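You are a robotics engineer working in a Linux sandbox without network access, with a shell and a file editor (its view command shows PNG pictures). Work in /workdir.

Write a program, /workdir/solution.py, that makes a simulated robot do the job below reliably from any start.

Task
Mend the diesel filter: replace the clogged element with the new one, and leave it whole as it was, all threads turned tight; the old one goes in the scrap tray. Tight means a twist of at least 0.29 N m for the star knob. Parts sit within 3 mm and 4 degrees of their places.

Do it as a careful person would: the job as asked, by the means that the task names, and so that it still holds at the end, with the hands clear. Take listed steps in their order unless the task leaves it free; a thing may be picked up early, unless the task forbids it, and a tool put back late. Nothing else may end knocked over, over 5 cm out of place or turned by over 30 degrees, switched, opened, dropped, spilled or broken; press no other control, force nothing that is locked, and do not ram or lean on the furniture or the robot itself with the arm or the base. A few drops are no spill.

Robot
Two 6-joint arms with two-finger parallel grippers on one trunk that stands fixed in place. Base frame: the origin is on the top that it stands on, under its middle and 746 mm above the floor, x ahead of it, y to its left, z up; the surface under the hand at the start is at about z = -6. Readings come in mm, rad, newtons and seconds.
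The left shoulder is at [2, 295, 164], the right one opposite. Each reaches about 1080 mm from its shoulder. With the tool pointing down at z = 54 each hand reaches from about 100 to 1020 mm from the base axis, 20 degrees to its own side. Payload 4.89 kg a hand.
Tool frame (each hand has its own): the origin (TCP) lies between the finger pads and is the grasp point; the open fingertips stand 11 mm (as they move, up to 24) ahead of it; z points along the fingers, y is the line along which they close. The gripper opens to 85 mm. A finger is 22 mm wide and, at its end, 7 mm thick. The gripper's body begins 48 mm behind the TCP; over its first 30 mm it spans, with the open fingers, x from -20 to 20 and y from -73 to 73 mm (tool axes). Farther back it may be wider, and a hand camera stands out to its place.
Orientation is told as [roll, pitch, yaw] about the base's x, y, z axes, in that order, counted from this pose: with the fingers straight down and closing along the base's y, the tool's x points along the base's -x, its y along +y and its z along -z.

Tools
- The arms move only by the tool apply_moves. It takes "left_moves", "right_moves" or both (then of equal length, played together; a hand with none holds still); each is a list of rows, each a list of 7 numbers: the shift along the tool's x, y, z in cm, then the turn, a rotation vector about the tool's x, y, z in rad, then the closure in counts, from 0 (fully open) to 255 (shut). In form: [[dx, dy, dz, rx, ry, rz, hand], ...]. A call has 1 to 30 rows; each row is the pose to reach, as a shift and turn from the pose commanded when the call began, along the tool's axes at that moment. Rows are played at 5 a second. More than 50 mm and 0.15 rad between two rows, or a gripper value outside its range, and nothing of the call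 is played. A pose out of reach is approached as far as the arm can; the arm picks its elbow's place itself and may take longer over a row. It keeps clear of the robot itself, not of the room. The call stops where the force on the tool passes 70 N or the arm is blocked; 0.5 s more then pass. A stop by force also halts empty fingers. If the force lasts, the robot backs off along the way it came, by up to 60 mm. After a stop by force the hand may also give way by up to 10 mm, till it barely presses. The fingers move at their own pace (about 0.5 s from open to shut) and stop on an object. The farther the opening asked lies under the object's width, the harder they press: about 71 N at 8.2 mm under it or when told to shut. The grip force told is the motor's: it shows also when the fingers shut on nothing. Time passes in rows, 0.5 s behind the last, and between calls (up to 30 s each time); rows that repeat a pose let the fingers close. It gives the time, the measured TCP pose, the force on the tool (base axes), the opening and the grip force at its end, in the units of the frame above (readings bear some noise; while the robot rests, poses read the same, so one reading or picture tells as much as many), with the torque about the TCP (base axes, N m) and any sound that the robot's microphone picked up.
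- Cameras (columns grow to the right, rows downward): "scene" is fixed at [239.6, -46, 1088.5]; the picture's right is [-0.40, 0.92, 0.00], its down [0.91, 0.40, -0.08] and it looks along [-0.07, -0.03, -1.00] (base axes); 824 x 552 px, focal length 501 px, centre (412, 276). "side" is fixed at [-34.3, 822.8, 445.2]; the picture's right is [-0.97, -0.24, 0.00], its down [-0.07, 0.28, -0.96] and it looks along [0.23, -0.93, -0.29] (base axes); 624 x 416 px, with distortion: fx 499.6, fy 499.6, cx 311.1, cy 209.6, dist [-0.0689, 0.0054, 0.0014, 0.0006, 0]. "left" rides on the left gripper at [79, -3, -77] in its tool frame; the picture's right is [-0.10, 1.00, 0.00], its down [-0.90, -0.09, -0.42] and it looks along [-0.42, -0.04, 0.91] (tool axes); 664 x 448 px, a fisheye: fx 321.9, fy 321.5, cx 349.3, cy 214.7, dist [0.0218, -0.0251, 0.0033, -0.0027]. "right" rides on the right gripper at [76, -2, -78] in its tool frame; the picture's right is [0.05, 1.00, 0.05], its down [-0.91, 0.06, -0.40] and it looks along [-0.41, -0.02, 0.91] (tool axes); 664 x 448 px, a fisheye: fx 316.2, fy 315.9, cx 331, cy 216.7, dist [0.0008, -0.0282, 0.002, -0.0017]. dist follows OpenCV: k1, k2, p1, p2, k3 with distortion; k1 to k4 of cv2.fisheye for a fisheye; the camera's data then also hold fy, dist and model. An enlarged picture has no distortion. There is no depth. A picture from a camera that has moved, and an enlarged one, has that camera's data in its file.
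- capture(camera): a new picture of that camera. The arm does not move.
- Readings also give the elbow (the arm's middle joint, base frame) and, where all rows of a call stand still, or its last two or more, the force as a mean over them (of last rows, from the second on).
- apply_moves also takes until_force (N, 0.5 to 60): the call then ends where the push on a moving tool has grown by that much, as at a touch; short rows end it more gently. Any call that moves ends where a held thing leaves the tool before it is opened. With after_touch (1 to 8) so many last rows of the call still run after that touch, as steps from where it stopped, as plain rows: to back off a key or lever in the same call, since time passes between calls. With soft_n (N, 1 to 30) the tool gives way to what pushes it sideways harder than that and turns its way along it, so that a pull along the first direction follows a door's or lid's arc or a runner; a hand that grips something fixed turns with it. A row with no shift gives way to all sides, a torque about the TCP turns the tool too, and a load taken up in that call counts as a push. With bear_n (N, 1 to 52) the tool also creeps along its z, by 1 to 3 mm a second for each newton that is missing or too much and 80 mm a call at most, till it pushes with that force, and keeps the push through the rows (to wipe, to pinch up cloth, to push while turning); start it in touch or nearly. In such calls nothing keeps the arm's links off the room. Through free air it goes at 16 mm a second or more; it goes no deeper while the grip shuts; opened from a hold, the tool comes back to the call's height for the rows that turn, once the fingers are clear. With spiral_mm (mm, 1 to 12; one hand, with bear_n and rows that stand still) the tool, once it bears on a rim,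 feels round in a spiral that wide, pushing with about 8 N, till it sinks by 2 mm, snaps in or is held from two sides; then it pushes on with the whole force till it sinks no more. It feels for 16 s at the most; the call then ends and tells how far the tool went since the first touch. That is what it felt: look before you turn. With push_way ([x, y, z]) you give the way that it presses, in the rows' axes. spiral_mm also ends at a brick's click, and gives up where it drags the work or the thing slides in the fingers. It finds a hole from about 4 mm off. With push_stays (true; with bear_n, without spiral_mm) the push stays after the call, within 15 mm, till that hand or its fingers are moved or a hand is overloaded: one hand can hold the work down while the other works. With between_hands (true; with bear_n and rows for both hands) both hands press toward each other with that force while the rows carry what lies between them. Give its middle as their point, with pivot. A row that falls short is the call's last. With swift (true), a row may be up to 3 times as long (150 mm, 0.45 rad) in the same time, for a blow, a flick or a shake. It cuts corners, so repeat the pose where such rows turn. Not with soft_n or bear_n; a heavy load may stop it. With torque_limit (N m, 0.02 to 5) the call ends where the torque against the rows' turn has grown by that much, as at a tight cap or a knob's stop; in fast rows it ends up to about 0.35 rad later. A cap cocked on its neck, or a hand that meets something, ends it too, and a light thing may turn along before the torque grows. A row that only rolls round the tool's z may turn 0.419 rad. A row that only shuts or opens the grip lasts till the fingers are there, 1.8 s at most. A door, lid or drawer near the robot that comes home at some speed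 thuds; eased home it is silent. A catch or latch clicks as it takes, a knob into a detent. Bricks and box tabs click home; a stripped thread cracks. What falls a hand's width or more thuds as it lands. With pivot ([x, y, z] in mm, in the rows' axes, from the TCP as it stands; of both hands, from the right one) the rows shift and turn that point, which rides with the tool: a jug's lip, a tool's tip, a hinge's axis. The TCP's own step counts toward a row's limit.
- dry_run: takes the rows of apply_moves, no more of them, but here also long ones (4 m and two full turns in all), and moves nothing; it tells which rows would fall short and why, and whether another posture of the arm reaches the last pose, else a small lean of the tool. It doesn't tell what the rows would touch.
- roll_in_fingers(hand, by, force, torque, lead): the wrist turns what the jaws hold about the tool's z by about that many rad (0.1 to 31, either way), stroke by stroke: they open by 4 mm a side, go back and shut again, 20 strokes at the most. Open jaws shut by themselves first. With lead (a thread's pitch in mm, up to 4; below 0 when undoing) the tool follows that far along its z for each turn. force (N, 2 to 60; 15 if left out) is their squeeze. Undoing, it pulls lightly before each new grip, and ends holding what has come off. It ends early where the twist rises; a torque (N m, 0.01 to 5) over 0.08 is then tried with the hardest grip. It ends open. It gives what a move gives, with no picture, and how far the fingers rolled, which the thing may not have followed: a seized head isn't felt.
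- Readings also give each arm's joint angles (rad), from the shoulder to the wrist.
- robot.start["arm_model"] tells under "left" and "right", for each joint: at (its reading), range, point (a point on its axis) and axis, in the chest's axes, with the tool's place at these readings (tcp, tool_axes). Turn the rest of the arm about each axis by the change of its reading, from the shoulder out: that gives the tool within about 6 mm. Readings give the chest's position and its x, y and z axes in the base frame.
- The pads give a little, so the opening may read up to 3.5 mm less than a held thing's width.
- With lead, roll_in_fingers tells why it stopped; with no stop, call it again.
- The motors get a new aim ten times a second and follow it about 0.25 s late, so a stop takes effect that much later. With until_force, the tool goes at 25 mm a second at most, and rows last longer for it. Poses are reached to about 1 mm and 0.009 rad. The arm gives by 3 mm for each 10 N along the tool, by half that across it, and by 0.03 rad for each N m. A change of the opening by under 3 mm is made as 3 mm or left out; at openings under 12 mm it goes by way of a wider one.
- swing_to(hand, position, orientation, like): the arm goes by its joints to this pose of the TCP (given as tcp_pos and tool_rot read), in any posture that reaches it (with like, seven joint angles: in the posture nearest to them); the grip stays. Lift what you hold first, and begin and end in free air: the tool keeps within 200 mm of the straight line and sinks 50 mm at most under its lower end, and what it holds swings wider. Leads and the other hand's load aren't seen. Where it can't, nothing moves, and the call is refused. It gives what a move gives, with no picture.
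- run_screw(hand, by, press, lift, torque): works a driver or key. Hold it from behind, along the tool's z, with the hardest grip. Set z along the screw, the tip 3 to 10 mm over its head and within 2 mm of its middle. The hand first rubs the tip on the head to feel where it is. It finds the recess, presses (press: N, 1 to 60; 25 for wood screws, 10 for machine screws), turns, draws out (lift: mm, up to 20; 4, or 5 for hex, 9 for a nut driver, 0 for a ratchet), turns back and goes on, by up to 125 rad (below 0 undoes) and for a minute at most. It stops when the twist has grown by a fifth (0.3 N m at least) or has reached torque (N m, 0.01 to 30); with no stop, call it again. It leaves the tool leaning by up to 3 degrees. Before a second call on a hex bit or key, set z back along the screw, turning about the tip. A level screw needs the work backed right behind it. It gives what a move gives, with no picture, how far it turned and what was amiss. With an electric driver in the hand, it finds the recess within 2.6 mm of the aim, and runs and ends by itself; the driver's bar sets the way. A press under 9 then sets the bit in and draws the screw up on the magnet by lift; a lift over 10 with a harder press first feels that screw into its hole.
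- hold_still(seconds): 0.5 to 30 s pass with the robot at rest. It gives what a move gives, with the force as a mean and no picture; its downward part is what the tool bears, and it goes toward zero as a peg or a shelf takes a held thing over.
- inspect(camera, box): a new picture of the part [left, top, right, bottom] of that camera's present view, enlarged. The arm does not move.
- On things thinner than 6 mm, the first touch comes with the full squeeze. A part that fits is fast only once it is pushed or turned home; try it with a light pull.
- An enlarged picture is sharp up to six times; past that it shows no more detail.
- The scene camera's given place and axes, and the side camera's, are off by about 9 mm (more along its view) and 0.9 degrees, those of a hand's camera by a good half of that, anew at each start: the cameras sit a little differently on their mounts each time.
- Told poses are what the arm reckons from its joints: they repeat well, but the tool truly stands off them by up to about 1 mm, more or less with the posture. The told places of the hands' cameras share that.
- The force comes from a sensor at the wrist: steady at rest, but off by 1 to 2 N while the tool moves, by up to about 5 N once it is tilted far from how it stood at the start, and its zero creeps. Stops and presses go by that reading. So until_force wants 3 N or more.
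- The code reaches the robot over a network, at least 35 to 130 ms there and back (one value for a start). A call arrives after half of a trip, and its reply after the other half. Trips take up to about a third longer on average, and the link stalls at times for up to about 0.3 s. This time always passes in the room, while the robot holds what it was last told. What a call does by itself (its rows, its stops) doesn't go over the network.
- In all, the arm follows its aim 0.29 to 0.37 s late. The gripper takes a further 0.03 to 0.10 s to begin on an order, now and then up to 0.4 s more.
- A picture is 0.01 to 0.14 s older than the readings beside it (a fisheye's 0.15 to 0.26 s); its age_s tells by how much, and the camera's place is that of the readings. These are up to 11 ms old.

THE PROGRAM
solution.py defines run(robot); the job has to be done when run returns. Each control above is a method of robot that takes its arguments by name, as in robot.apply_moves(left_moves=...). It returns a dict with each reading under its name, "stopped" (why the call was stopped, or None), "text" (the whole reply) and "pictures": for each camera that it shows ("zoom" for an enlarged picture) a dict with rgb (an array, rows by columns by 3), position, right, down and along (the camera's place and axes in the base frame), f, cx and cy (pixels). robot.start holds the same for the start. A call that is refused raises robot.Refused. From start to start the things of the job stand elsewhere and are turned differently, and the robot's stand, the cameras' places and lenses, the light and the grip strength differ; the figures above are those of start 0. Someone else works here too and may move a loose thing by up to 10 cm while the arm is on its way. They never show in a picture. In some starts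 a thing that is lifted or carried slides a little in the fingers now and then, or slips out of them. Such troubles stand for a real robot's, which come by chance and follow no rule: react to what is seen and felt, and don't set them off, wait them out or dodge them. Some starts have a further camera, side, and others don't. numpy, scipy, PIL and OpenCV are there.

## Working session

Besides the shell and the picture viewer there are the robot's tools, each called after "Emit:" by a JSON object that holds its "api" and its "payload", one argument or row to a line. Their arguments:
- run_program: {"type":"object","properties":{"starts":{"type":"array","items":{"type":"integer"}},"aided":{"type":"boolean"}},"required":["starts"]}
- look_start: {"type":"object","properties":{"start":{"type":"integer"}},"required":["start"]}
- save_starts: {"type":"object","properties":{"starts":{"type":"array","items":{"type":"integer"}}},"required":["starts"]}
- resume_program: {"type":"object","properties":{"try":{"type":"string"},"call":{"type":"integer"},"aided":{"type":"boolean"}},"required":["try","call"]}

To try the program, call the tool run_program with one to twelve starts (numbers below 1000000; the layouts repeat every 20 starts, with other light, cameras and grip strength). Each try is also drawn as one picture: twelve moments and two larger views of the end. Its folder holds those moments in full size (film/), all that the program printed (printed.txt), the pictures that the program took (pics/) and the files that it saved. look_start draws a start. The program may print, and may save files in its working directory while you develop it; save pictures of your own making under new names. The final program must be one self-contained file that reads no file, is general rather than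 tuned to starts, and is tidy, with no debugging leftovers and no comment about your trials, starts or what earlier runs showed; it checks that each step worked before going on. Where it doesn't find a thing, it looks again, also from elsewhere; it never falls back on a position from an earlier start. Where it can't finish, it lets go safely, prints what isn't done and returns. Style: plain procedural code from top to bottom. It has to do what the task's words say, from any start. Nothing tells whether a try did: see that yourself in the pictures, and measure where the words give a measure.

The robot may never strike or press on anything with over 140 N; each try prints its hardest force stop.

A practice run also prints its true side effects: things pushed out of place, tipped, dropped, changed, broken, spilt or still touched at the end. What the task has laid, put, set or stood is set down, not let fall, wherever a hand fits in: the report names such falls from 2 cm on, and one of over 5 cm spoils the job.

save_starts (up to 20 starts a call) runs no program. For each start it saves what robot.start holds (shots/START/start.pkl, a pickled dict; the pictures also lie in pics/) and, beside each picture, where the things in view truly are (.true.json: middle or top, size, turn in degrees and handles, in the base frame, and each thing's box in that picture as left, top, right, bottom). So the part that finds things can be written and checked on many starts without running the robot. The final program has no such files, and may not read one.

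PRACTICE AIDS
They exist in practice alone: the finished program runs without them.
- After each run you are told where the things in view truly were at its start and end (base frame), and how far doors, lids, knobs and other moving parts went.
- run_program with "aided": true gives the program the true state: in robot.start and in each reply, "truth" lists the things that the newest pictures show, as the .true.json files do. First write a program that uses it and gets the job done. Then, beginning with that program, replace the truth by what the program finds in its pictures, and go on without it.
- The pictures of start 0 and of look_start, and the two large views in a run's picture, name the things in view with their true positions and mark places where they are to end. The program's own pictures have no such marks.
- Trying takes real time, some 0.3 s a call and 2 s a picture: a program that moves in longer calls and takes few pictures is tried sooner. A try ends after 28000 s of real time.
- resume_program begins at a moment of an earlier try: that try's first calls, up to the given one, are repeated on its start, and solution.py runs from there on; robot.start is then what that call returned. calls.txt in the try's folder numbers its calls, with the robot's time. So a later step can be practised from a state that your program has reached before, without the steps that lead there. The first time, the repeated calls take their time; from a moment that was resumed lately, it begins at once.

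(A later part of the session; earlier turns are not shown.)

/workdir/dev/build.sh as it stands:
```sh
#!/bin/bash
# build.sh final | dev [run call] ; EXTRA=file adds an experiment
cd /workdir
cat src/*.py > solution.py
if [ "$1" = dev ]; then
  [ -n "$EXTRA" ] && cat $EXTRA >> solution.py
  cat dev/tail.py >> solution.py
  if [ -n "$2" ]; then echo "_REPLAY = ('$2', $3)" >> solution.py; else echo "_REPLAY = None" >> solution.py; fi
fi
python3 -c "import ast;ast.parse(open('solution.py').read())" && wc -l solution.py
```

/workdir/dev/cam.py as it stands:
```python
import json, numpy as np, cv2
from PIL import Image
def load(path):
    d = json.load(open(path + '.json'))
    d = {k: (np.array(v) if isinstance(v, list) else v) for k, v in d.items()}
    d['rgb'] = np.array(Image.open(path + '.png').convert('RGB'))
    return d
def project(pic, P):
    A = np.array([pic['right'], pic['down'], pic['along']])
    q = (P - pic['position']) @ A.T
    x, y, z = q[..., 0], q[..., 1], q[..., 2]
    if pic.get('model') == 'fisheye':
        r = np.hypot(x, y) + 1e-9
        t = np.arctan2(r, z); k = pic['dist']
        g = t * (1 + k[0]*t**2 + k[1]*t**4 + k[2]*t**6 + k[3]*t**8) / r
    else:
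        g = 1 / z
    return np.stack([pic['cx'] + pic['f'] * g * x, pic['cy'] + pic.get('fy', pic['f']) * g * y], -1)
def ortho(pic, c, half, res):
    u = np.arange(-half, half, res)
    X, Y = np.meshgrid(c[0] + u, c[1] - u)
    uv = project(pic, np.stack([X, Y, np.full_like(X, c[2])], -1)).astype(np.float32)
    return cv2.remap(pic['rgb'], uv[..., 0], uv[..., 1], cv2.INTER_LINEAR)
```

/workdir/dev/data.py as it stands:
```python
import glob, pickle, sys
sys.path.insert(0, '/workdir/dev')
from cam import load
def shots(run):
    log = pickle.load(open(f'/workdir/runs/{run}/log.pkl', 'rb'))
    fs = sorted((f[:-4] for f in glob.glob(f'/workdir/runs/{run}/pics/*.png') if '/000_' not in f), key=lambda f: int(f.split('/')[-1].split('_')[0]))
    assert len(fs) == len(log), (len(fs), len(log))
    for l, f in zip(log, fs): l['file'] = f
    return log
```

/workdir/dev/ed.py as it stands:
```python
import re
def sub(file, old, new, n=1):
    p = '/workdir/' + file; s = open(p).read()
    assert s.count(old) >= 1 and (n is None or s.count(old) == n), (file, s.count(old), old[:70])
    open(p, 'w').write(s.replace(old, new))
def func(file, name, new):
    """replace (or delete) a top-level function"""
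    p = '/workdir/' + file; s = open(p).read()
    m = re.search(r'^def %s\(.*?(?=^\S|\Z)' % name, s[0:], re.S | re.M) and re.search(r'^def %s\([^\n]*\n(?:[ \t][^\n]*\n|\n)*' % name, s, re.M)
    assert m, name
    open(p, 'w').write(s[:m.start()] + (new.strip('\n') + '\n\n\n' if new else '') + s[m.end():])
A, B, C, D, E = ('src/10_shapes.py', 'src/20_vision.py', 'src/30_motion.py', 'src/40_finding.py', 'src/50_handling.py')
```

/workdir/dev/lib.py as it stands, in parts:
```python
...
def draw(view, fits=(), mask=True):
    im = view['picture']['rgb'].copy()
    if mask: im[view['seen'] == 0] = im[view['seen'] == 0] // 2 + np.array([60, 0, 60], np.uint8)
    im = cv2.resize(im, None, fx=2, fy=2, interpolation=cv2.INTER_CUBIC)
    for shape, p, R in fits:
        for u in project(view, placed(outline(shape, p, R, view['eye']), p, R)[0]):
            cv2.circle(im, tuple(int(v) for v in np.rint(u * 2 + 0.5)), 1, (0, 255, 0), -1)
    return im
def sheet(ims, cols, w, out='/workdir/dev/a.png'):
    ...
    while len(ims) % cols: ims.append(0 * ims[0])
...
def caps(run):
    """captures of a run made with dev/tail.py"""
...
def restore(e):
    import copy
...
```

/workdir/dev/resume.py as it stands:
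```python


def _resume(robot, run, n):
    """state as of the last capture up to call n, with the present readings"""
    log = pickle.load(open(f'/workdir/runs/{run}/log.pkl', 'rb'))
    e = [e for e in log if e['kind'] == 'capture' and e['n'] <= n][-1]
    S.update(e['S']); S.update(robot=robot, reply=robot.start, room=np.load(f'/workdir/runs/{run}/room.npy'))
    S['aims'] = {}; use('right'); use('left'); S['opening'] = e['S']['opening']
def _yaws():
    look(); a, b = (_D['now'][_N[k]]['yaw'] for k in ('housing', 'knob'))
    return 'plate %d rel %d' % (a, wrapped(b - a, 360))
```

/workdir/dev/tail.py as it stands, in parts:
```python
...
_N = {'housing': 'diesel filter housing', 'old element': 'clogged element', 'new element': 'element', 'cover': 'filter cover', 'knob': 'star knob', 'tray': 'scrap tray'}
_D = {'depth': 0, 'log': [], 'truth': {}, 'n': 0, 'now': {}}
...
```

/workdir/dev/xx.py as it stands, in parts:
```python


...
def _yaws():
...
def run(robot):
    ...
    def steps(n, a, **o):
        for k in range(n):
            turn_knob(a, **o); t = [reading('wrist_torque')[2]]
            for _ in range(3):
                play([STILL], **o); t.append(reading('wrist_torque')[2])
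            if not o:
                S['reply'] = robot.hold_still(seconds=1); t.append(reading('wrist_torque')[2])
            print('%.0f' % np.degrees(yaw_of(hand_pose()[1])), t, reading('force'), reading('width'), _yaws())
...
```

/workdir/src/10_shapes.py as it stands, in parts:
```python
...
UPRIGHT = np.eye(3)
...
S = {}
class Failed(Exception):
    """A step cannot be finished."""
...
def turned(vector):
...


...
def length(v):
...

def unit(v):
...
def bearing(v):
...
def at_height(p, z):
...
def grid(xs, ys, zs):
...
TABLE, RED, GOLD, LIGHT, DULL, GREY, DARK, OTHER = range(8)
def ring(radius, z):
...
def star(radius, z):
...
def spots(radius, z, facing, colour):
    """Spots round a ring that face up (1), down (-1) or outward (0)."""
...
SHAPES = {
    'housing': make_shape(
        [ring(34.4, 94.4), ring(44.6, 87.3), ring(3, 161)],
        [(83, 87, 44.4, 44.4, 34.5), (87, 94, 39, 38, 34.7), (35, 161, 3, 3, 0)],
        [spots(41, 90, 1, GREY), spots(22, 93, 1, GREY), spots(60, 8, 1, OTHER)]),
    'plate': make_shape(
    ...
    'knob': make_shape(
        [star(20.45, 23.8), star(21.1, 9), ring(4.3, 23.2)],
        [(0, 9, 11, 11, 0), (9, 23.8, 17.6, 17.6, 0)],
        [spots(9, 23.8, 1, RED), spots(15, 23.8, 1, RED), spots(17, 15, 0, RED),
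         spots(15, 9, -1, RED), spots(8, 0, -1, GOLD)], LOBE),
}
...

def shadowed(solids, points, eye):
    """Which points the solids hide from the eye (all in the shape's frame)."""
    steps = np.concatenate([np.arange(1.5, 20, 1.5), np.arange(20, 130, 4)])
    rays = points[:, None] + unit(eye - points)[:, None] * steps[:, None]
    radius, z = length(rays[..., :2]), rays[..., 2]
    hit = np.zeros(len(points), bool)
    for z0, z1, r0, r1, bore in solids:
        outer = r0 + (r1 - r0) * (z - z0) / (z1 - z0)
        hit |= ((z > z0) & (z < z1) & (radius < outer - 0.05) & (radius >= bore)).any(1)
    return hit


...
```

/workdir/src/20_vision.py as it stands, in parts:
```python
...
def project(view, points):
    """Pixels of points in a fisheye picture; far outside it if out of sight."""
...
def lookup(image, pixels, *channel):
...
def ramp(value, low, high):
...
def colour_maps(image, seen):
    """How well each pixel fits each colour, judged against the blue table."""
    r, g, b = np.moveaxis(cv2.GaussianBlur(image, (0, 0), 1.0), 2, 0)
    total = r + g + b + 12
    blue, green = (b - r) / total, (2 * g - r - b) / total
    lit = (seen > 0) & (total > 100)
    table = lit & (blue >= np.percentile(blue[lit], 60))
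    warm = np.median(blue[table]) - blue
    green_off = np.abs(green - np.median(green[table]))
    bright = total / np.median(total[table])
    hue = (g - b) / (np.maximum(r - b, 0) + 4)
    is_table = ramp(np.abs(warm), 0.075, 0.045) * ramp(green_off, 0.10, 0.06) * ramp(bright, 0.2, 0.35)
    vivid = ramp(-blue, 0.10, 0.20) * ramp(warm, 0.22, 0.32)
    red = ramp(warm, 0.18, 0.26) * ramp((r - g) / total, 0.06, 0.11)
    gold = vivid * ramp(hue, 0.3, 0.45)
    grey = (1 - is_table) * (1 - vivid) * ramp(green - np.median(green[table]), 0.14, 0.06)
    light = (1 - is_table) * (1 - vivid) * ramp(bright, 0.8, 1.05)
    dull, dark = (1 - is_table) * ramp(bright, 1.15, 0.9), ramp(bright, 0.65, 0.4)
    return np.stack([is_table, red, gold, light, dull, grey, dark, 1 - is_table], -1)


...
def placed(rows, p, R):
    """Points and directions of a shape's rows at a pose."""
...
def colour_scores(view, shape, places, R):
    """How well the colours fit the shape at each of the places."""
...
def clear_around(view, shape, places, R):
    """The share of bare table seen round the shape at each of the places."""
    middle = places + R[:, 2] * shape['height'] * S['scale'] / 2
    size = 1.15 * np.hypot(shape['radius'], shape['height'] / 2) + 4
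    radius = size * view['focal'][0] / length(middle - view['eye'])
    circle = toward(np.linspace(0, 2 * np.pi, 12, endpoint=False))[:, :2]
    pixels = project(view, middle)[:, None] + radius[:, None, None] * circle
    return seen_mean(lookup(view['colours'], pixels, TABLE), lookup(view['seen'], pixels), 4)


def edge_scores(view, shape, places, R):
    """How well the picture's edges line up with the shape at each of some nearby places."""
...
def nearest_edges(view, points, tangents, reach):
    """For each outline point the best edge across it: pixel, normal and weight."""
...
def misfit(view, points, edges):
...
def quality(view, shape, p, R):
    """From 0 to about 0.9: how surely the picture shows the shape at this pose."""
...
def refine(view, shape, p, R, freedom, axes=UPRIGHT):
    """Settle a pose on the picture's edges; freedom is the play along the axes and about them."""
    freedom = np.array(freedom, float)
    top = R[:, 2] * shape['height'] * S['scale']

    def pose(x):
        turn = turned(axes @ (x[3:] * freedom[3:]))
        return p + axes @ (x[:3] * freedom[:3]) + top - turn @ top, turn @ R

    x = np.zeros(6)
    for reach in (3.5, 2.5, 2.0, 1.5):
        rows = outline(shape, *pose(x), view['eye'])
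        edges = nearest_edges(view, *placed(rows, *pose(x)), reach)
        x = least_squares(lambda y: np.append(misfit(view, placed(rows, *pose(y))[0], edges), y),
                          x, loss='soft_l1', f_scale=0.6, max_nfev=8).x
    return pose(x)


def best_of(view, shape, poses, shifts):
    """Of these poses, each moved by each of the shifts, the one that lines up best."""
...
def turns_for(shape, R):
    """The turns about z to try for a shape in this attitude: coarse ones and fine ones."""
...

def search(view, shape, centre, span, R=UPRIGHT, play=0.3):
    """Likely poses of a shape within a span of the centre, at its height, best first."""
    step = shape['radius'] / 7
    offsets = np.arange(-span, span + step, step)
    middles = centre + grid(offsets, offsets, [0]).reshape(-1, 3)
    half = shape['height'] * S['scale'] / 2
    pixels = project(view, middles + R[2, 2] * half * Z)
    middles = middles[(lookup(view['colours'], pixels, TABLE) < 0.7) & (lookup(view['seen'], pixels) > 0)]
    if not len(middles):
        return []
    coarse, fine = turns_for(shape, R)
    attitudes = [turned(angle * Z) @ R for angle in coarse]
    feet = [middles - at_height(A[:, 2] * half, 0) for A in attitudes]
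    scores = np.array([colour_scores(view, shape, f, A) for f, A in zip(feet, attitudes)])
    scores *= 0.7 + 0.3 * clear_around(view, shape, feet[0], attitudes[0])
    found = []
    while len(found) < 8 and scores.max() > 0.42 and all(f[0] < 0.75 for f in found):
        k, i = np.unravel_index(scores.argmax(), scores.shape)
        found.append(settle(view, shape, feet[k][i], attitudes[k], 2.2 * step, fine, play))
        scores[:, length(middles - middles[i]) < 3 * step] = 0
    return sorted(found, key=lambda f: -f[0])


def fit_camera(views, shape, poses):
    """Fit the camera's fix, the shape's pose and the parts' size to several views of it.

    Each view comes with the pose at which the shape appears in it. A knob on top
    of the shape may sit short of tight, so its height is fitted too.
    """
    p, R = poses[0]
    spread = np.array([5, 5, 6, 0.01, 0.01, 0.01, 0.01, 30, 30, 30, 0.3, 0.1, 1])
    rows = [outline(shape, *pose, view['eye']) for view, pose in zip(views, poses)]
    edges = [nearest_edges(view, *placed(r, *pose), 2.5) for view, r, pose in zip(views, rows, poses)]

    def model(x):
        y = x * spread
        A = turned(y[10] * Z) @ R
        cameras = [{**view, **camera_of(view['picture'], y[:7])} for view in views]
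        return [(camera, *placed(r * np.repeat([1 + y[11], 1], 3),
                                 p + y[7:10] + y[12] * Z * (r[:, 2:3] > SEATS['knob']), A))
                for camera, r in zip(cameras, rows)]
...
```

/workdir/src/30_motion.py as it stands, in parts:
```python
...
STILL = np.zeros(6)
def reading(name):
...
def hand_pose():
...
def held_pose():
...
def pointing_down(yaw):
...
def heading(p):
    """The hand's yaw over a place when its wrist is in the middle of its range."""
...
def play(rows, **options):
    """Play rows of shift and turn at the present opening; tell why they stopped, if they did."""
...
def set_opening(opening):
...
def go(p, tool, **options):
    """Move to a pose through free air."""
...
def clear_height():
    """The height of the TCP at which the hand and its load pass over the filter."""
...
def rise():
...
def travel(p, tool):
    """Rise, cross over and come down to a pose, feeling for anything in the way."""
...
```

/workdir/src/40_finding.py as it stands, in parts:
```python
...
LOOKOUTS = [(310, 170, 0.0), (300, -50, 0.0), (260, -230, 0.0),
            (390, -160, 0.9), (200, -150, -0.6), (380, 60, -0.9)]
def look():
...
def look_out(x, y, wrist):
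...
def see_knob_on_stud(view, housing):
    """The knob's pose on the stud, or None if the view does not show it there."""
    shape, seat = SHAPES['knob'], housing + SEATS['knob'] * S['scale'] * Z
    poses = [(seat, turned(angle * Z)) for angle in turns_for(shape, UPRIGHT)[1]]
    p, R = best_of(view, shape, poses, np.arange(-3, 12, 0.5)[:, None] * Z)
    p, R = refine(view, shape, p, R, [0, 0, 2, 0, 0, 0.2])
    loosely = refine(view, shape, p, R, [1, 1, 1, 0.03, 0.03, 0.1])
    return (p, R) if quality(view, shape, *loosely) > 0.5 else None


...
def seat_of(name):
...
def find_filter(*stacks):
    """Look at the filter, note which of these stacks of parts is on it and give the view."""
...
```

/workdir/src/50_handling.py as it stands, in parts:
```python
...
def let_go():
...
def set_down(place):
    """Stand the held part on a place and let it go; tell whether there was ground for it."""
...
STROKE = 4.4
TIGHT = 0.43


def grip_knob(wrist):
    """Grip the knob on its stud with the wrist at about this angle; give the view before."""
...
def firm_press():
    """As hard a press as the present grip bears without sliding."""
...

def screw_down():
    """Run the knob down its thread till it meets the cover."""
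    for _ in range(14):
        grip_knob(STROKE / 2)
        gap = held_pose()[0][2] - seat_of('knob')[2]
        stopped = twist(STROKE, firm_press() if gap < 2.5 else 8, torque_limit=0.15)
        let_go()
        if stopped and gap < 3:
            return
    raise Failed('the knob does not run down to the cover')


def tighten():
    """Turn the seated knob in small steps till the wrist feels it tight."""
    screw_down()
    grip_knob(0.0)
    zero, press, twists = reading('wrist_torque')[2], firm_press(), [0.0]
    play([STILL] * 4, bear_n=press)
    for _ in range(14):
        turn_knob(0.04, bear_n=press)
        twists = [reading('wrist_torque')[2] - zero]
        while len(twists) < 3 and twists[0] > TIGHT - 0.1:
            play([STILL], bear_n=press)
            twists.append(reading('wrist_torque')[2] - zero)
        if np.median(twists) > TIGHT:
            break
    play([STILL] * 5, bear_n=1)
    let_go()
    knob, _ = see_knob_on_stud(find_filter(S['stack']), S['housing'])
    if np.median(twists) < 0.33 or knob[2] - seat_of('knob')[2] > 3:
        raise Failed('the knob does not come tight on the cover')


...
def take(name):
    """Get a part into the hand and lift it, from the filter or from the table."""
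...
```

```bash
cd /workdir && cat > dev/e1.py <<'E'
exec(open('/workdir/dev/ed.py').read())
sub(E,"TIGHT = 0.43\n","TIGHT = 0.29\n")
func(E,'turn_knob','''
def turn_knob(angle, step, **options):
    """Turn the held knob about the stud by a step a row, till stopped; above 0 tightens."""
    count = int(np.ceil(abs(angle) / step))
    for done in range(0, count, 30):
        tcp, tool = hand_pose()
        row = np.append([0, 0, 0], -angle / count * Z @ tool)
        pivot = (at_height(S['housing'], tcp[2]) - tcp) @ tool
        if play([row * (k + 1) for k in range(min(count - done, 30))], pivot=pivot.tolist(), **options):
            return True
    return False
''')
func(E,'twist','''
def twist(angle, press, step=0.149, **options):
    """Turn the knob while pressing on it, which keeps the housing from turning along."""
    play([STILL] * 4, bear_n=press)
    stopped = turn_knob(angle, step, bear_n=press, **options)
    play([STILL] * 5, bear_n=1)
    return stopped
''')
func(E,'screw_down','''
def screw_down():
    """Run the knob down its thread till it meets the cover, slowly for the last turns."""
    for _ in range(14):
        grip_knob(STROKE / 2)
        near = held_pose()[0][2] - seat_of('knob')[2] < 2.5
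        stopped = twist(STROKE, *((firm_press(), 0.075) if near else (8,)), torque_limit=0.12)
        let_go()
        if stopped and near:
            return
    raise Failed('the knob does not run down to the cover')
''')
func(E,'tighten','''
def tighten():
    """Turn the seated knob in small steps till the wrist has twice felt well over the twist asked."""
    screw_down()
    grip_knob(0.0)
    zero, press, twists = reading('wrist_torque')[2], firm_press(), [0.0, 0.0]
    play([STILL] * 4, bear_n=press)
    while sorted(twists)[-2] < 1.45 * TIGHT and len(twists) < 16:
        turn_knob(0.04, 0.04, bear_n=press)
        twists.append(reading('wrist_torque')[2] - zero)
    play([STILL] * 5, bear_n=1)
    let_go()
    knob, _ = see_knob_on_stud(find_filter(S['stack']), S['housing'])
    if sorted(twists)[-2] < 1.15 * TIGHT or knob[2] - seat_of('knob')[2] > 3:
        raise Failed('the knob does not come tight on the cover')
''')
E
python3 dev/e1.py; python3 - <<'E'
import glob,re,collections,numpy as np
r=collections.defaultdict(list)
for f in glob.glob('/workdir/runs/012*/out.txt'):
    if 'start31' in f: continue
    L=open(f).read().split('\n')
    for a,b in zip(L,L[1:]):
        m=re.search(r'see_loose (\w+( element)?) True',b)
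        if m: r[m.group(1)].append(float(re.search(r'\[([\d.]+)',a).group(1)))
for k,v in r.items(): print(k,np.sort(v)[[0,1,2,3,5,10,len(v)//2,-1]])
E
cat > dev/x.py <<'E'
def _tp(name):
    for lo in [None] + LOOKOUTS:
        if lo: look_out(*lo)
        else: look()
        t = _D['now'].get(_N[name])
        if t: return np.array(t['centre']), t
def _pics(name):
    c, t = _tp(name); print(name, t['centre'], t['tilt'])
    y = heading(c)
    travel(at_height(c, clear_height()), pointing_down(y)); look()
    travel(at_height(c, c[2] + 50 + SHAPES[name]['height'] / 2), pointing_down(y + 0.7)); look()
    return c, t
def run(robot):
    _resume(robot, '012_start31', 104)
    rng = np.random.default_rng(1)
    def toss(name, at, lean):
        tool = pointing_down(heading(at)); travel(at, tool)
        go(at, tool @ turned(lean * Y)); S['held'] = None; set_opening(85); go(at, tool)
    for k in range(7):
        c, t = _pics('knob')
        S['opening'] = 60
        try:
            travel(at_height(c, max(c[2] + 12, S['table'] + 25)), pointing_down(heading(c) + (0.3 if k == 0 else rng.uniform(-1, 1))))
        except Failed as e: print(e)
        set_opening(0); rise()
        toss('knob', np.array([330, -290, 230.]), rng.uniform(0.5, 1.3))
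    _pics('knob')
    for name, at in (('cover', (200, -110, 300.)), ('old element', (230, 60, 300.)), ('new element', (150, -180, 300.))):
        try:
            take(name); toss(name, np.array(at), 1.3 if name == 'cover' else 0.9)
        except Exception as e: print(repr(e)); S['held'] = None; set_opening(85)
        _pics(name)
    for lo in LOOKOUTS: look_out(*lo)
E
cat dev/resume.py dev/x.py > dev/xx.py; EXTRA=dev/xx.py dev/build.sh dev
```

```text
new element [0.62 0.78 0.87 0.88 0.88 0.89 0.9  0.99]
cover [0.74 0.79 0.8  0.81 0.83 0.86 0.89 0.95]
knob [0.79 0.8  0.82 0.82 0.83 0.86 0.89 0.94]
1314 solution.py
```

Emit:
{"api": "resume_program", "payload": {
  "try": "012_start31",
  "call": 104,
  "aided": true
}}

```text
start 31: the program crashed; ended at 220 s after 5 calls; force stops 0; side effects: df new is still touched; picture: runs/014_start31/film.png
truly, at the start (base frame, mm): diesel filter housing middle [376.0, -68.0, 80.0], turned -94.0 degrees; element middle [233.0, -273.0, 40.0], turned -27.0 degrees; filter cover middle [376.0, -68.0, 115.0], turned -94.0 degrees; star knob middle [376.0, -67.0, 157.0], turned 72.0 degrees; scrap top [331.0, 209.0, 0.0], turned -84.0 degrees; leaflet middle [590.0, -52.0, 139.0], turned -95.0 degrees; scrap tray middle [331.0, 209.0, 15.0], turned -84.0 degrees
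truly, at the end (base frame, mm): diesel filter housing middle [377.0, -71.0, 80.0], turned -94.0 degrees; element middle [217.0, -294.0, 40.0], turned -14.0 degrees; filter cover middle [377.0, -71.0, 115.0], turned -94.0 degrees; star knob middle [238.0, -254.0, 13.0], turned -103.0 degrees; scrap top [331.0, 209.0, 0.0], turned -84.0 degrees; leaflet middle [590.0, -52.0, 139.0], turned -95.0 degrees
knob [238.0, -254.0, 13.0] 42
calls 5 cpu 0
Traceback (most recent call last):
  File "solution.py", line 1309, in run
    _run(_Robot(robot, _recorded(_REPLAY[0])[:_REPLAY[1] + 1] if _REPLAY else []))
    ~~~~^^^^^^^^^^^^^^^^^^^^^^^^^^^^^^^^^^^^^^^^^^^^^^^^^^^^^^^^^^^^^^^^^^^^^^^^^^
  File "solution.py", line 1216, in run
    c, t = _pics('knob')
           ~~~~~^^^^^^^^
  File "solution.py", line 1207, in _pics
    travel(at_height(c, c[2] + 50 + SHAPES[name]['height'] / 2), pointing_down(y + 0.7)); look()
    ~~~~~~^^^^^^^^^^^^^^^^^^^^^^^^^^^^^^^^^^^^^^^^^^^^^^^^^^^^^^^^^^^^^^^^^^^^^^^^^^^^^^
  File "solution.py", line 577, in travel
    go(p, tool, until_force=8)
    ~~^^^^^^^^^^^^^^^^^^^^^^^^
  File "solution.py", line 557, in go
    raise Failed(f'the hand did not get to {p.round()}: {stopped or "out of reach"}')
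<run_path>.Failed: the hand did not get to [ 238. -254.   75.]: stopped in row 4 (left hand): the force on the tool changed by as much as was asked; the commanded pose now lies on the row's line, as far along as the tool got
```

```bash
cd /workdir && python3 - <<'E'
exec(open('/workdir/dev/ed.py').read())
sub('dev/x.py',"    travel(at_height(c, c[2] + 50 + SHAPES[name]['height'] / 2), pointing_down(y + 0.7)); look()","    try: travel(at_height(c, c[2] + 50 + SHAPES[name]['height'] / 2), pointing_down(y + 0.7)); look()\n    except Failed: print('blocked')")
sub('dev/x.py',"    for k in range(7):","    take('new element'); set_down(np.array([190, 60, S['table']]))\n    for k in range(7):")
sub('dev/x.py',"(230, 60, 300.)","(450, -270, 300.)")
sub('dev/x.py',"print(e)\n","print('touch')\n")
E
cat dev/resume.py dev/x.py > dev/xx.py; EXTRA=dev/xx.py dev/build.sh dev
```

```text
1316 solution.py
```

Emit:
{"api": "resume_program", "payload": {
  "try": "012_start31",
  "call": 104,
  "aided": true
}}

```text
start 31: the program crashed; ended at 282 s after 31 calls; force stops 0; side effects: df knob is still touched; picture: runs/015_start31/film.png
truly, at the start (base frame, mm): diesel filter housing middle [376.0, -68.0, 80.0], turned -94.0 degrees; element middle [233.0, -273.0, 40.0], turned -27.0 degrees; filter cover middle [376.0, -68.0, 115.0], turned -94.0 degrees; star knob middle [376.0, -67.0, 157.0], turned 72.0 degrees; scrap top [331.0, 209.0, 0.0], turned -84.0 degrees; leaflet middle [590.0, -52.0, 139.0], turned -95.0 degrees; scrap tray middle [331.0, 209.0, 15.0], turned -84.0 degrees
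truly, at the end (base frame, mm): diesel filter housing middle [377.0, -71.0, 80.0], turned -94.0 degrees; element middle [189.0, 61.0, 40.0], turned 26.0 degrees; filter cover middle [377.0, -71.0, 115.0], turned -94.0 degrees; star knob middle [327.0, -286.0, 219.0], turned -110.0 degrees; scrap top [331.0, 209.0, 0.0], turned -84.0 degrees; leaflet middle [590.0, -52.0, 139.0], turned -95.0 degrees
knob [233.0, -266.0, 8.0] 0
calls 31 cpu 1
Traceback (most recent call last):
  File "solution.py", line 1311, in run
    _run(_Robot(robot, _recorded(_REPLAY[0])[:_REPLAY[1] + 1] if _REPLAY else []))
    ~~~~^^^^^^^^^^^^^^^^^^^^^^^^^^^^^^^^^^^^^^^^^^^^^^^^^^^^^^^^^^^^^^^^^^^^^^^^^^
  File "solution.py", line 1224, in run
    toss('knob', np.array([330, -290, 230.]), rng.uniform(0.5, 1.3))
    ~~~~^^^^^^^^^^^^^^^^^^^^^^^^^^^^^^^^^^^^^^^^^^^^^^^^^^^^^^^^^^^^
  File "solution.py", line 1215, in toss
    go(at, tool @ turned(lean * Y)); S['held'] = None; set_opening(85); go(at, tool)
    ~~^^^^^^^^^^^^^^^^^^^^^^^^^^^^^
  File "solution.py", line 557, in go
    raise Failed(f'the hand did not get to {p.round()}: {stopped or "out of reach"}')
<run_path>.Failed: the hand did not get to [ 330. -290.  230.]: out of reach
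```

```bash
cd /workdir && sed -i 's/turned(lean \* Y)/turned(-lean * Y)/' dev/x.py && cat dev/resume.py dev/x.py > dev/xx.py; EXTRA=dev/xx.py dev/build.sh dev
```

```text
1316 solution.py
```

Emit:
{"api": "resume_program", "payload": {
  "try": "012_start31",
  "call": 104,
  "aided": true
}}

```text
start 31: the program crashed; ended at 298 s after 46 calls; force stops 0; side effects: df knob on the floor; picture: runs/016_start31/film.png
truly, at the start (base frame, mm): diesel filter housing middle [376.0, -68.0, 80.0], turned -94.0 degrees; element middle [233.0, -273.0, 40.0], turned -27.0 degrees; filter cover middle [376.0, -68.0, 115.0], turned -94.0 degrees; star knob middle [376.0, -67.0, 157.0], turned 72.0 degrees; scrap top [331.0, 209.0, 0.0], turned -84.0 degrees; leaflet middle [590.0, -52.0, 139.0], turned -95.0 degrees; scrap tray middle [331.0, 209.0, 15.0], turned -84.0 degrees
truly, at the end (base frame, mm): diesel filter housing middle [377.0, -71.0, 80.0], turned -94.0 degrees; element middle [189.0, 61.0, 40.0], turned 26.0 degrees; filter cover middle [377.0, -71.0, 115.0], turned -94.0 degrees; star knob middle [210.0, -1960.0, -732.0], turned 38.0 degrees; scrap top [331.0, 209.0, 0.0], turned -84.0 degrees; leaflet middle [590.0, -52.0, 139.0], turned -95.0 degrees
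knob [231.0, -268.0, 8.0] 0
knob [210.0, -1972.0, -725.0] 50
calls 46 cpu 2
Traceback (most recent call last):
  File "solution.py", line 1311, in run
    _run(_Robot(robot, _recorded(_REPLAY[0])[:_REPLAY[1] + 1] if _REPLAY else []))
    ~~~~^^^^^^^^^^^^^^^^^^^^^^^^^^^^^^^^^^^^^^^^^^^^^^^^^^^^^^^^^^^^^^^^^^^^^^^^^^
  File "solution.py", line 1218, in run
    c, t = _pics('knob')
           ~~~~~^^^^^^^^
  File "solution.py", line 1206, in _pics
    travel(at_height(c, clear_height()), pointing_down(y)); look()
    ~~~~~~^^^^^^^^^^^^^^^^^^^^^^^^^^^^^^^^^^^^^^^^^^^^^^^^
  File "solution.py", line 575, in travel
    go(at_height(p, max(p[2], clear_height())), tool)
    ~~^^^^^^^^^^^^^^^^^^^^^^^^^^^^^^^^^^^^^^^^^^^^^^^
  File "solution.py", line 557, in go
    raise Failed(f'the hand did not get to {p.round()}: {stopped or "out of reach"}')
<run_path>.Failed: the hand did not get to [  210. -1972.   217.]: out of reach
```

```bash
cd /workdir && python3 - <<'E'
exec(open('/workdir/dev/ed.py').read())
sub('dev/x.py',"    y = heading(c)\n","    y = heading(c)\n    if c[2] < -30 or length((c - S['bases']['left'])[:2]) > 840: return None, t\n")
sub('dev/x.py',"        S['opening'] = 60\n","        if c is None: break\n        S['opening'] = 60\n")
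sub('dev/x.py',"np.array([330, -290, 230.]), rng.uniform(0.5, 1.3)","np.array([170, -170, 150.]), rng.uniform(0.7, 1.15)")
sub('dev/x.py',"np.array([190, 60, S['table']])","np.array([370, -280, S['table']])")
sub('dev/x.py',"(('cover', (200, -110, 300.)), ('old element', (450, -270, 300.)), ('new element', (150, -180, 300.)))","(('cover', (250, -260, 280.)), ('old element', (200, 30, 260.)), ('new element', (70, -170, 260.)))")
sub('dev/x.py',"    travel(at_height(c, clear_height()), pointing_down(y)); look()\n    try: travel","    try: travel(at_height(c, clear_height()), pointing_down(y)); look(); travel")
E
cat dev/resume.py dev/x.py > dev/xx.py; EXTRA=dev/xx.py dev/build.sh dev
```

```text
1317 solution.py
```

Emit:
{"api": "resume_program", "payload": {
  "try": "012_start31",
  "call": 104,
  "aided": true
}}

```text
start 31: the program crashed; ended at 615 s after 182 calls; force stops 0; side effects: none; picture: runs/017_start31/film.png
truly, at the start (base frame, mm): diesel filter housing middle [376.0, -68.0, 80.0], turned -94.0 degrees; element middle [233.0, -273.0, 40.0], turned -27.0 degrees; filter cover middle [376.0, -68.0, 115.0], turned -94.0 degrees; star knob middle [376.0, -67.0, 157.0], turned 72.0 degrees; scrap top [331.0, 209.0, 0.0], turned -84.0 degrees; leaflet middle [590.0, -52.0, 139.0], turned -95.0 degrees; scrap tray middle [331.0, 209.0, 15.0], turned -84.0 degrees
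truly, at the end (base frame, mm): diesel filter housing middle [377.0, -71.0, 80.0], turned -94.0 degrees; element middle [352.0, -273.0, 40.0], turned 10.0 degrees; filter cover middle [377.0, -71.0, 115.0], turned -94.0 degrees; star knob middle [423.0, -262.0, 8.0], turned 81.0 degrees; scrap top [331.0, 209.0, 0.0], turned -84.0 degrees; leaflet middle [590.0, -52.0, 139.0], turned -95.0 degrees; scrap tray middle [331.0, 209.0, 15.0], turned -84.0 degrees
knob [233.0, -267.0, 8.0] 0
knob [355.0, -364.0, 8.0] 180
touch
knob [355.0, -364.0, 8.0] 180
knob [423.0, -262.0, 8.0] 0
touch
knob [423.0, -262.0, 8.0] 0
touch
knob [423.0, -262.0, 8.0] 0
touch
knob [423.0, -262.0, 8.0] 0
touch
knob [423.0, -262.0, 8.0] 0
152 !! find_filter Failed('the filter is not seen as it should be')
Failed('the filter is not seen as it should be')
cover [377.0, -71.0, 115.0] 0
168 !! find_filter Failed('the filter is not seen as it should be')
Failed('the filter is not seen as it should be')
calls 182 cpu 5
Traceback (most recent call last):
  File "solution.py", line 1312, in run
    _run(_Robot(robot, _recorded(_REPLAY[0])[:_REPLAY[1] + 1] if _REPLAY else []))
    ~~~~^^^^^^^^^^^^^^^^^^^^^^^^^^^^^^^^^^^^^^^^^^^^^^^^^^^^^^^^^^^^^^^^^^^^^^^^^^
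  File "solution.py", line 1231, in run
    _pics(name)
    ~~~~~^^^^^^
  File "solution.py", line 1204, in _pics
    c, t = _tp(name); print(name, t['centre'], t['tilt'])
    ^^^^
TypeError: cannot unpack non-iterable NoneType object
```

```bash
cd /workdir && cat > dev/t2.py <<'E'
exec(open('/workdir/dev/lib.py').read())
ims=[]
def crop(v,c,r):
    u=project(v,np.array(c,float)); h=int(r*v['focal'][0]/length(c-v['eye']))
    im=np.pad(v['picture']['rgb'],((h,h),(h,h),(0,0)))[int(u[1]):int(u[1])+2*h,int(u[0]):int(u[0])+2*h]
    return cv2.resize(im,(380,380),interpolation=cv2.INTER_CUBIC)
for e in caps('017_start31'):
    t=e['truth'].get('star knob')
    if t and t['tilt']==180 and length((e['pose'][0]-t['centre'])[:2])<20 and len(ims)<2: ims.append(crop(restore(e),t['centre'],45)); print(e['n'])
for e in caps('012_start31'):
    if e['n'] in (119,122): ims.append(crop(restore(e),e['truth']['star knob']['centre'],45))
sheet(ims,4,380)
E
python3 dev/t2.py
```

```text
38
41
```

View /workdir/dev/a.png

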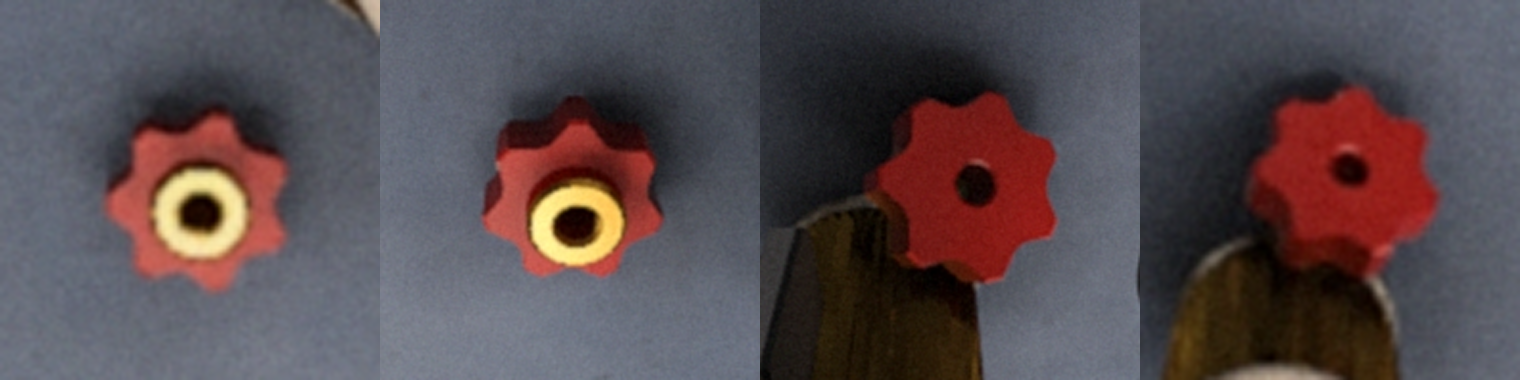

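```bash
cd /workdir && cp -r src dev/src_v1 && cat > dev/e1.py <<'E'
exec(open('/workdir/dev/ed.py').read())
sub(A,"[star(20.45, 23.8), star(21.1, 9), ring(4.3, 23.2)],\n        [(0, 9, 11, 11, 0),","[star(20.45, 23.8), star(21.1, 9), ring(4.3, 23.2), ring(10.2, 0), ring(4.2, 0)],\n        [(0, 9, 10, 10, 0),")
sub(A,"spots(15, 9, -1, RED), spots(8, 0, -1, GOLD)]","spots(16, 9, -1, RED), spots(7, 0, -1, LIGHT)]")
sub(B,"light = (1 - is_table) * (1 - vivid) *","light = (1 - is_table) * (1 - vivid + gold) *")
sub(A,"def shadowed(",'''def to_middle(shape, R):
    """The way from a shape's origin to its middle."""
    return R[:, 2] * shape['height'] * S['scale'] / 2


def underside(shape, R):
    """How far a shape's lowest point lies under its origin."""
    z, radius = shape['solids'][:, :2], shape['solids'][:, 2:4]
    return S['scale'] * (radius * length(R[:2, 2]) - z * R[2, 2]).max()


def shadowed(''')
sub(B,"    middle = places + R[:, 2] * shape['height'] * S['scale'] / 2\n","    middle = places + to_middle(shape, R)\n")
sub(B,"    top = R[:, 2] * shape['height'] * S['scale']\n","    top = 2 * to_middle(shape, R)\n")
func(B,'settle','''
def spins(shape):
    """Turns about a shape's axis that give all its looks."""
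    angles = np.linspace(-0.5, 0.5, 10 if shape['symmetry'] else 1, endpoint=False)
    return [turned(angle * shape['symmetry'] * Z) for angle in angles]


def settle(view, shape, p, R, span, play):
    """The best upright pose within a span sideways and a play in height."""
    ray = p + 2 * to_middle(shape, R) - view['eye']
    step = 2.0 * max(length(ray), 90) / view['focal'][0]
    offsets = np.linspace(-span, span, 2 * int(span / step) + 3)
    shifts = grid(offsets, offsets, [0]).reshape(-1, 3)
    if play > 1:
        depths = np.linspace(-3 * play, 3 * play, 2 * int(play / step) + 3)
        p, R = best_of(view, shape, [(p + d * unit(ray), R) for d in depths], shifts)
    p, R = best_of(view, shape, [(p, R @ A) for A in spins(shape)], shifts)
    p, R = refine(view, shape, p, R, [4, 4, play, 0, 0, 0.2 if shape['symmetry'] else 0])
    return quality(view, shape, p, R), p, R
''')
func(B,'turns_for','')
func(B,'search','''
def search(view, shape, centre, span, R=UPRIGHT, play=0.3):
    """Likely poses of an upright shape within a span of the centre, at its height, best first."""
    step = shape['radius'] / 7
    offsets = np.arange(-span, span + step, step)
    places = centre + grid(offsets, offsets, [0]).reshape(-1, 3)
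    pixels = project(view, places + to_middle(shape, R))
    places = places[(lookup(view['colours'], pixels, TABLE) < 0.7) & (lookup(view['seen'], pixels) > 0)]
    scores = colour_scores(view, shape, places, R) * (0.7 + 0.3 * clear_around(view, shape, places, R))
    found = []
    while len(found) < 8 and scores.max(initial=0) > 0.42 and all(f[0] < 0.75 for f in found):
        p = places[scores.argmax()]
        found.append(settle(view, shape, p, R, 2.2 * step, play))
        scores[length(places - p) < 3 * step] = 0
    return sorted(found, key=lambda f: -f[0])


def climb(view, shape, poses):
    """Improve rough poses in ever finer steps, dropping the worse ones; give the best and its quality."""
    size = np.hypot(shape['radius'], shape['height'] / 2)
    size_px = size * view['focal'][0] / length(poses[0][0] - view['eye'])
    for step in (0.2, 0.14, 0.1, 0.07, 0.05, 0.035):
        soft = {**view, 'directions': cv2.GaussianBlur(view['directions'], (0, 0), 0.3 * step * size_px)}
        offsets = np.linspace(-0.9, 0.9, 7) * step * size
        shifts, ranked = grid(offsets, offsets, [0]).reshape(-1, 3), []
        for p, R in poses:
            for turns in (spins(shape), [turned(k * step * X) for k in (0, -1, 1)],
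                          [turned(k * step * Y) for k in (0, -1, 1)]):
                middle = p + to_middle(shape, R)
                p, R = best_of(soft, shape, [(middle - to_middle(shape, R @ A), R @ A) for A in turns], shifts)
            p, R = best_of(soft, shape, [(p + k * step * (middle - view['eye']), R) for k in (0, -0.3, 0.3)], shifts)
            ranked.append((edge_scores(soft, shape, p[None], R)[0] * colour_scores(view, shape, p[None], R)[0], p, R))
        poses = [r[1:] for r in sorted(ranked, key=lambda r: -r[0])[:max(len(ranked) // 2, 4)]]
    poses = [refine(view, shape, *pose, [4, 4, 4, 0.1, 0.1, 0.1]) for pose in poses]
    return max(((quality(view, shape, *pose), *pose) for pose in poses), key=lambda f: f[0])


def search_fallen(view, shape, grounds):
    """Likely poses of a shape that rests in any attitude on one of these points, best first."""
    attitudes = [turned(yaw * Z) @ turned(tilt * Y) for tilt in np.linspace(0, np.pi, 9)
                 for yaw in np.linspace(0, 2 * np.pi, 1 + int(13 * np.sin(tilt)), endpoint=False)]
    pixels = project(view, grounds + shape['radius'] * Z)
    alike = lookup(view['colours'], pixels)[:, np.unique(shape['spots'][:, 6]).astype(int)].max(1)
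    grounds = grounds[alike * lookup(view['seen'], pixels) > 0.4]
    feet = np.array([grounds - at_height(to_middle(shape, A), -underside(shape, A)) for A in attitudes])
    scores = np.array([colour_scores(view, shape, f, A) for f, A in zip(feet, attitudes)])
    scores *= 0.7 + 0.3 * clear_around(view, shape, grounds, UPRIGHT)
    found = []
    while len(found) < 6 and scores.max(initial=0) > 0.5 and all(f[0] < 0.78 for f in found):
        near = length(grounds - grounds[scores.max(0).argmax()]) < 0.7 * shape['radius']
        seeds = [(f[near][s[near].argmax()], A) for f, s, A in zip(feet, scores, attitudes)
                 if s[near].max() > 0.75 * scores.max()]
        found.append(climb(view, shape, seeds))
        scores[:, near] = 0
    return sorted(found, key=lambda f: -f[0])
''')
sub(D,"""    poses = [(seat, turned(angle * Z)) for angle in turns_for(shape, UPRIGHT)[1]]
    p, R = best_of(view, shape, poses, np.arange""","""    p, R = best_of(view, shape, [(seat, A) for A in spins(shape)], np.arange""")
E
python3 dev/e1.py; cat > dev/t3.py <<'E'
exec(open('/workdir/dev/lib.py').read())
ims=[]
for run,ns in (('017_start31',range(33,62)),('012_start31',(110,112,114,116,119,122))):
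  for e in caps(run):
    t=e['truth'].get('star knob')
    if not t or e['n'] not in ns: continue
    v=restore(e); sh=SHAPES['knob']; o=np.arange(-140,141,sh['radius']/4); t0=time.time()
    f=search_fallen(v,sh,at_height(t['centre'],S['table'])+[3,2,0]+grid(o,o,[0]).reshape(-1,3))
    g=search(v,sh,at_height(t['centre'],S['table']),100)
    print(e['n'],t['tilt'],'d %.0f'%length(v['eye']-t['centre']),'%.1fs'%(time.time()-t0),np.array([x[0] for x in f]),f and (round(np.degrees(np.arccos(f[0][2][2,2]))),f[0][1]+to_middle(sh,f[0][2])-t['centre']),'upright',g and round(g[0][0],2))
E
timeout 550 python3 dev/t3.py
```

```text
35 180 d 407 1.7s [0.79] (179, array([ 7.1 , -8.1 , -4.93])) upright 0.67
38 180 d 296 1.5s [0.93] (174, array([  4.66,  -4.21, -12.63])) upright 0.77
41 180 d 159 1.8s [0.84] (177, array([ 3.4 , -0.67, -1.91])) upright 0.77
52 180 d 408 1.7s [0.8] (178, array([ 6.53, -6.99, -3.58])) upright 0.69
55 180 d 297 1.6s [0.93] (174, array([  4.86,  -3.99, -11.36])) upright 0.76
58 180 d 159 1.7s [0.84] (178, array([ 3.55, -0.75, -1.75])) upright 0.79
110 42 d 504 1.6s [0.86] (30, array([  4.59,  -9.85, -21.44])) upright 0.57
112 42 d 444 5.6s [0.75 0.74 0.74 0.74 0.73 0.64] (41, array([ 1.51, -0.59, -5.02])) upright 0.57
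114 42 d 449 1.6s [0.79] (16, array([ 7.02,  7.79, 27.59])) upright 0.6
116 42 d 471 1.6s [0.81] (21, array([  9.16, -12.66, -43.22])) upright 0.62
119 42 d 150 3.1s [0.89 0.76 0.74] (43, array([ 1.16,  0.39, -0.31])) upright 0.45
122 42 d 293 1.7s [0.8] (14, array([  4.36,  -1.29, -25.18])) upright 0.65
```

```bash
cd /workdir && cat > dev/e1.py <<'E'
exec(open('/workdir/dev/ed.py').read())
sub(A,"[spots(9, 23.8, 1, RED), spots(15, 23.8, 1, RED), spots(17, 15, 0, RED),","[spots(6.5, 23.8, 1, RED), spots(8.5, 23.8, 1, RED), spots(15, 23.8, 1, RED), spots(17, 15, 0, RED),")
sub(B,"ramp((r - g) / total, 0.06, 0.11)","ramp((r - g) / total, 0.06, 0.11) * ramp(hue, 0.6, 0.45)")
sub(B,"""    poses = [refine(view, shape, *pose, [4, 4, 4, 0.1, 0.1, 0.1]) for pose in poses]
    return max(((quality(view, shape, *pose), *pose) for pose in poses), key=lambda f: f[0])
""","""    return max((come_to_rest(view, shape, *pose) for pose in poses), key=lambda f: f[0])


def come_to_rest(view, shape, p, R):
    \"\"\"Settle a pose in all its freedom, on the table unless its size shows that it lies higher.\"\"\"
    p, R = refine(view, shape, p, R, [4, 4, 4, 0.1, 0.1, 0.1])
    ray, lift = p - view['eye'], p[2] - underside(shape, R) - S['table']
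    if lift < 0.035 * length(ray):
        p, R = refine(view, shape, p - lift * ray / ray[2], R, [4, 4, 0.3, 0.1, 0.1, 0.1])
    return quality(view, shape, p, R), p, R
""")
sub('dev/t3.py',"round(g[0][0],2))\n","""round(g[0][0],2))
    if e['n'] in (38,41,119,122):
        c=np.array(t['centre']); u=2*project(v,c); h=int(80*v['focal'][0]/length(c-v['eye']))
        ims.append(cv2.resize(draw(v,[(sh,*f[0][1:])])[int(u[1])-h:int(u[1])+h,int(u[0])-h:int(u[0])+h],(380,380)))
sheet(ims,4,380)
""")
sub('dev/t3.py',"range(33,62)","range(33,42)")
E
python3 dev/e1.py; timeout 550 python3 dev/t3.py
```

```text
35 180 d 407 1.8s [0.8] (179, array([ 2.1 , -2.34, -0.12])) upright 0.66
38 180 d 296 1.6s [0.87] (171, array([ 2.75, -1.52,  1.37])) upright 0.42
41 180 d 159 1.7s [0.81] (177, array([ 2.62, -0.49, -0.41])) upright 0.68
110 42 d 504 1.9s [0.86] (31, array([ 4.4 ,  1.  , -1.71])) upright 0.57
112 42 d 444 7.7s [0.75 0.75 0.75 0.74 0.74 0.73] (39, array([ 1.82,  0.3 , -1.17])) upright 0.57
114 42 d 449 1.7s [0.79] (16, array([ 7.02,  7.79, 27.59])) upright 0.6
116 42 d 471 1.8s [0.8] (22, array([ 5.85,  3.14, -2.4 ])) upright 0.62
119 42 d 150 3.7s [0.89 0.71 0.71] (43, array([ 1.26, -0.02, -0.95])) upright 0.45
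122 42 d 293 3.0s [0.85 0.67] (42, array([ 1.85,  0.06, -1.52])) upright 0.65
```

View /workdir/dev/a.png

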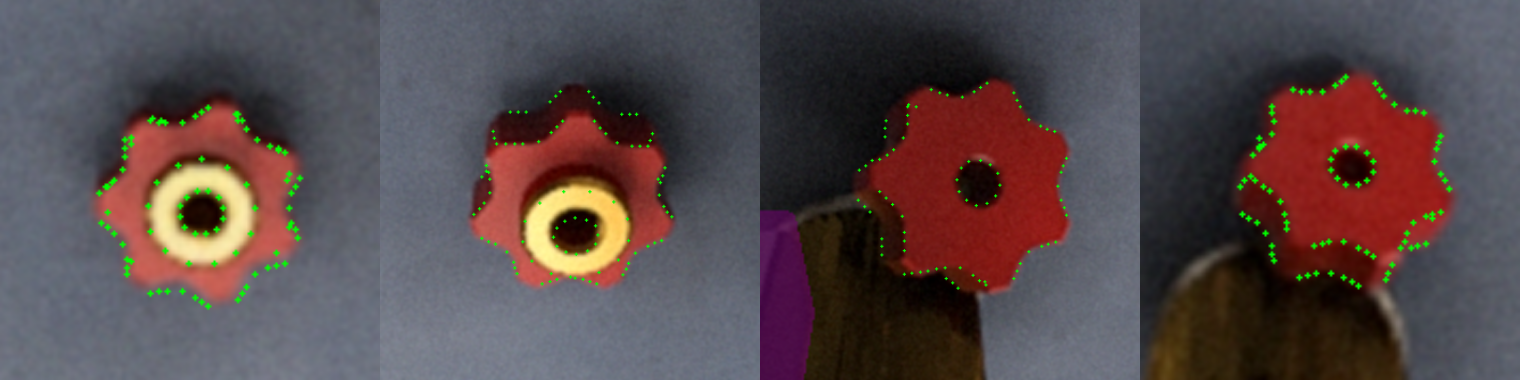

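```bash
cd /workdir && cat > dev/t4.py <<'E'
exec(open('/workdir/dev/lib.py').read())
L=[e for e in caps('017_start31') if e['n'] in (35,38,41,55,58)]
vs=[restore(e) for e in L]; sh=SHAPES['knob']; t=L[2]['truth']['star knob']; o=np.arange(-30,31,5.)
_,p,R=search_fallen(vs[2],sh,at_height(t['centre'],S['table'])+grid(o,o,[0]).reshape(-1,3))[0]
yaw=bearing(R[:,0]); print(t,S['table'],S['scale'])
def model(x):
    e=np.vstack([star(20.45,23.8),star(x[3],x[4]),ring(x[5],x[7]),ring(x[6],x[7])])
    return e,np.array([x[0],x[1],S['table']+23.8*S['scale']]),turned(x[2]*Z)@turned(np.pi*X)
x=np.array([p[0],p[1],yaw,21.1,10.5,10.3,4.2,0])
for reach in (4,3,2,2):
    e,p,R=model(x); vis=[~shadowed(np.array([(0,x[4],10,10,0),(x[4],23.8,17.6,17.6,0)]),e[:,:3],(v['eye']-p)@R/S['scale']) for v in vs]
    ed=[nearest_edges(v,*placed(e[m],p,R),reach) for v,m in zip(vs,vis)]
    def f(y):
        e,p,R=model(y); return np.concatenate([misfit(v,placed(e[m],p,R)[0],d) for v,m,d in zip(vs,vis,ed)])
    x=least_squares(f,x,loss='soft_l1',f_scale=.5).x; print(x,np.median(abs(f(x))))
E
timeout 200 python3 dev/t4.py
```

```text
{'name': 'star knob', 'centre': [355.0, -364.0, 8.0], 'size': [40.0, 42.0, 25.0], 'yaw': 177.0, 'tilt': 180, 'foot_top_z': [-4.0, 21.0]} -4.816255505719727 1.0471048604078257Traceback (most recent call last):
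  File "/workdir/dev/t4.py", line 15, in <module>
    x=least_squares(f,x,loss='soft_l1',f_scale=.5).x; print(x,np.median(abs(f(x))))
      ~~~~~~~~~~~~~^^^^^^^^^^^^^^^^^^^^^^^^^^^^^^^
    return func(*args, **kwargs)
    result = trf(vector_fun.fun, vector_fun.jac, x0, f0, J0, lb, ub, ftol, xtol,
                 gtol, max_nfev, x_scale, loss_function, tr_solver,
                 tr_options.copy(), verbose, callback=callback_wrapped)
    return trf_no_bounds(
        fun, jac, x0, f0, J0, ftol, xtol, gtol, max_nfev, x_scale,
        loss_function, tr_solver, tr_options, verbose, callback=callback)
    f_new = fun(x_new)
    self._update_fun()
    ~~~~~~~~~~~~~~~~^^
    self.f = self.fun_wrapped(xp_copy(self.x))
             ~~~~~~~~~~~~~~~~^^^^^^^^^^^^^^^^^
    return np.atleast_1d(self.fun(x))
                         ~~~~~~~~^^^
    return self.f(x, *self.args, **self.kwargs)
           ~~~~~~^^^^^^^^^^^^^^^^^^^^^^^^^^^^^^
  File "/workdir/dev/t4.py", line 14, in f
    e,p,R=model(y); return np.concatenate([misfit(v,placed(e[m],p,R)[0],d) for v,m,d in zip(vs,vis,ed)])
                                                           ~^^^
IndexError: boolean index did not match indexed array along axis 0; size of axis is 122 but size of corresponding boolean axis is 123
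```

```bash
cd /workdir && sed -i 's/ring(x\[5\],x\[7\])/ring(10,x[7])*[x[5]\/10,x[5]\/10,1,1,1,1]/' dev/t4.py && timeout 200 python3 dev/t4.py 2>&1 | tail -4
```

```text
[ 357.38 -364.57   -1.77   20.52    8.11    9.76    4.98    0.12] 0.32164485531332
[ 357.3  -364.54   -1.77   20.51    7.93    9.78    5.02   -0.  ] 0.273081310313399
[ 357.22 -364.49   -1.77   20.48    7.77    9.78    5.02   -0.18] 0.24813691563651508
[ 357.22 -364.49   -1.77   20.49    7.75    9.78    5.04   -0.18] 0.27673663211798466
```

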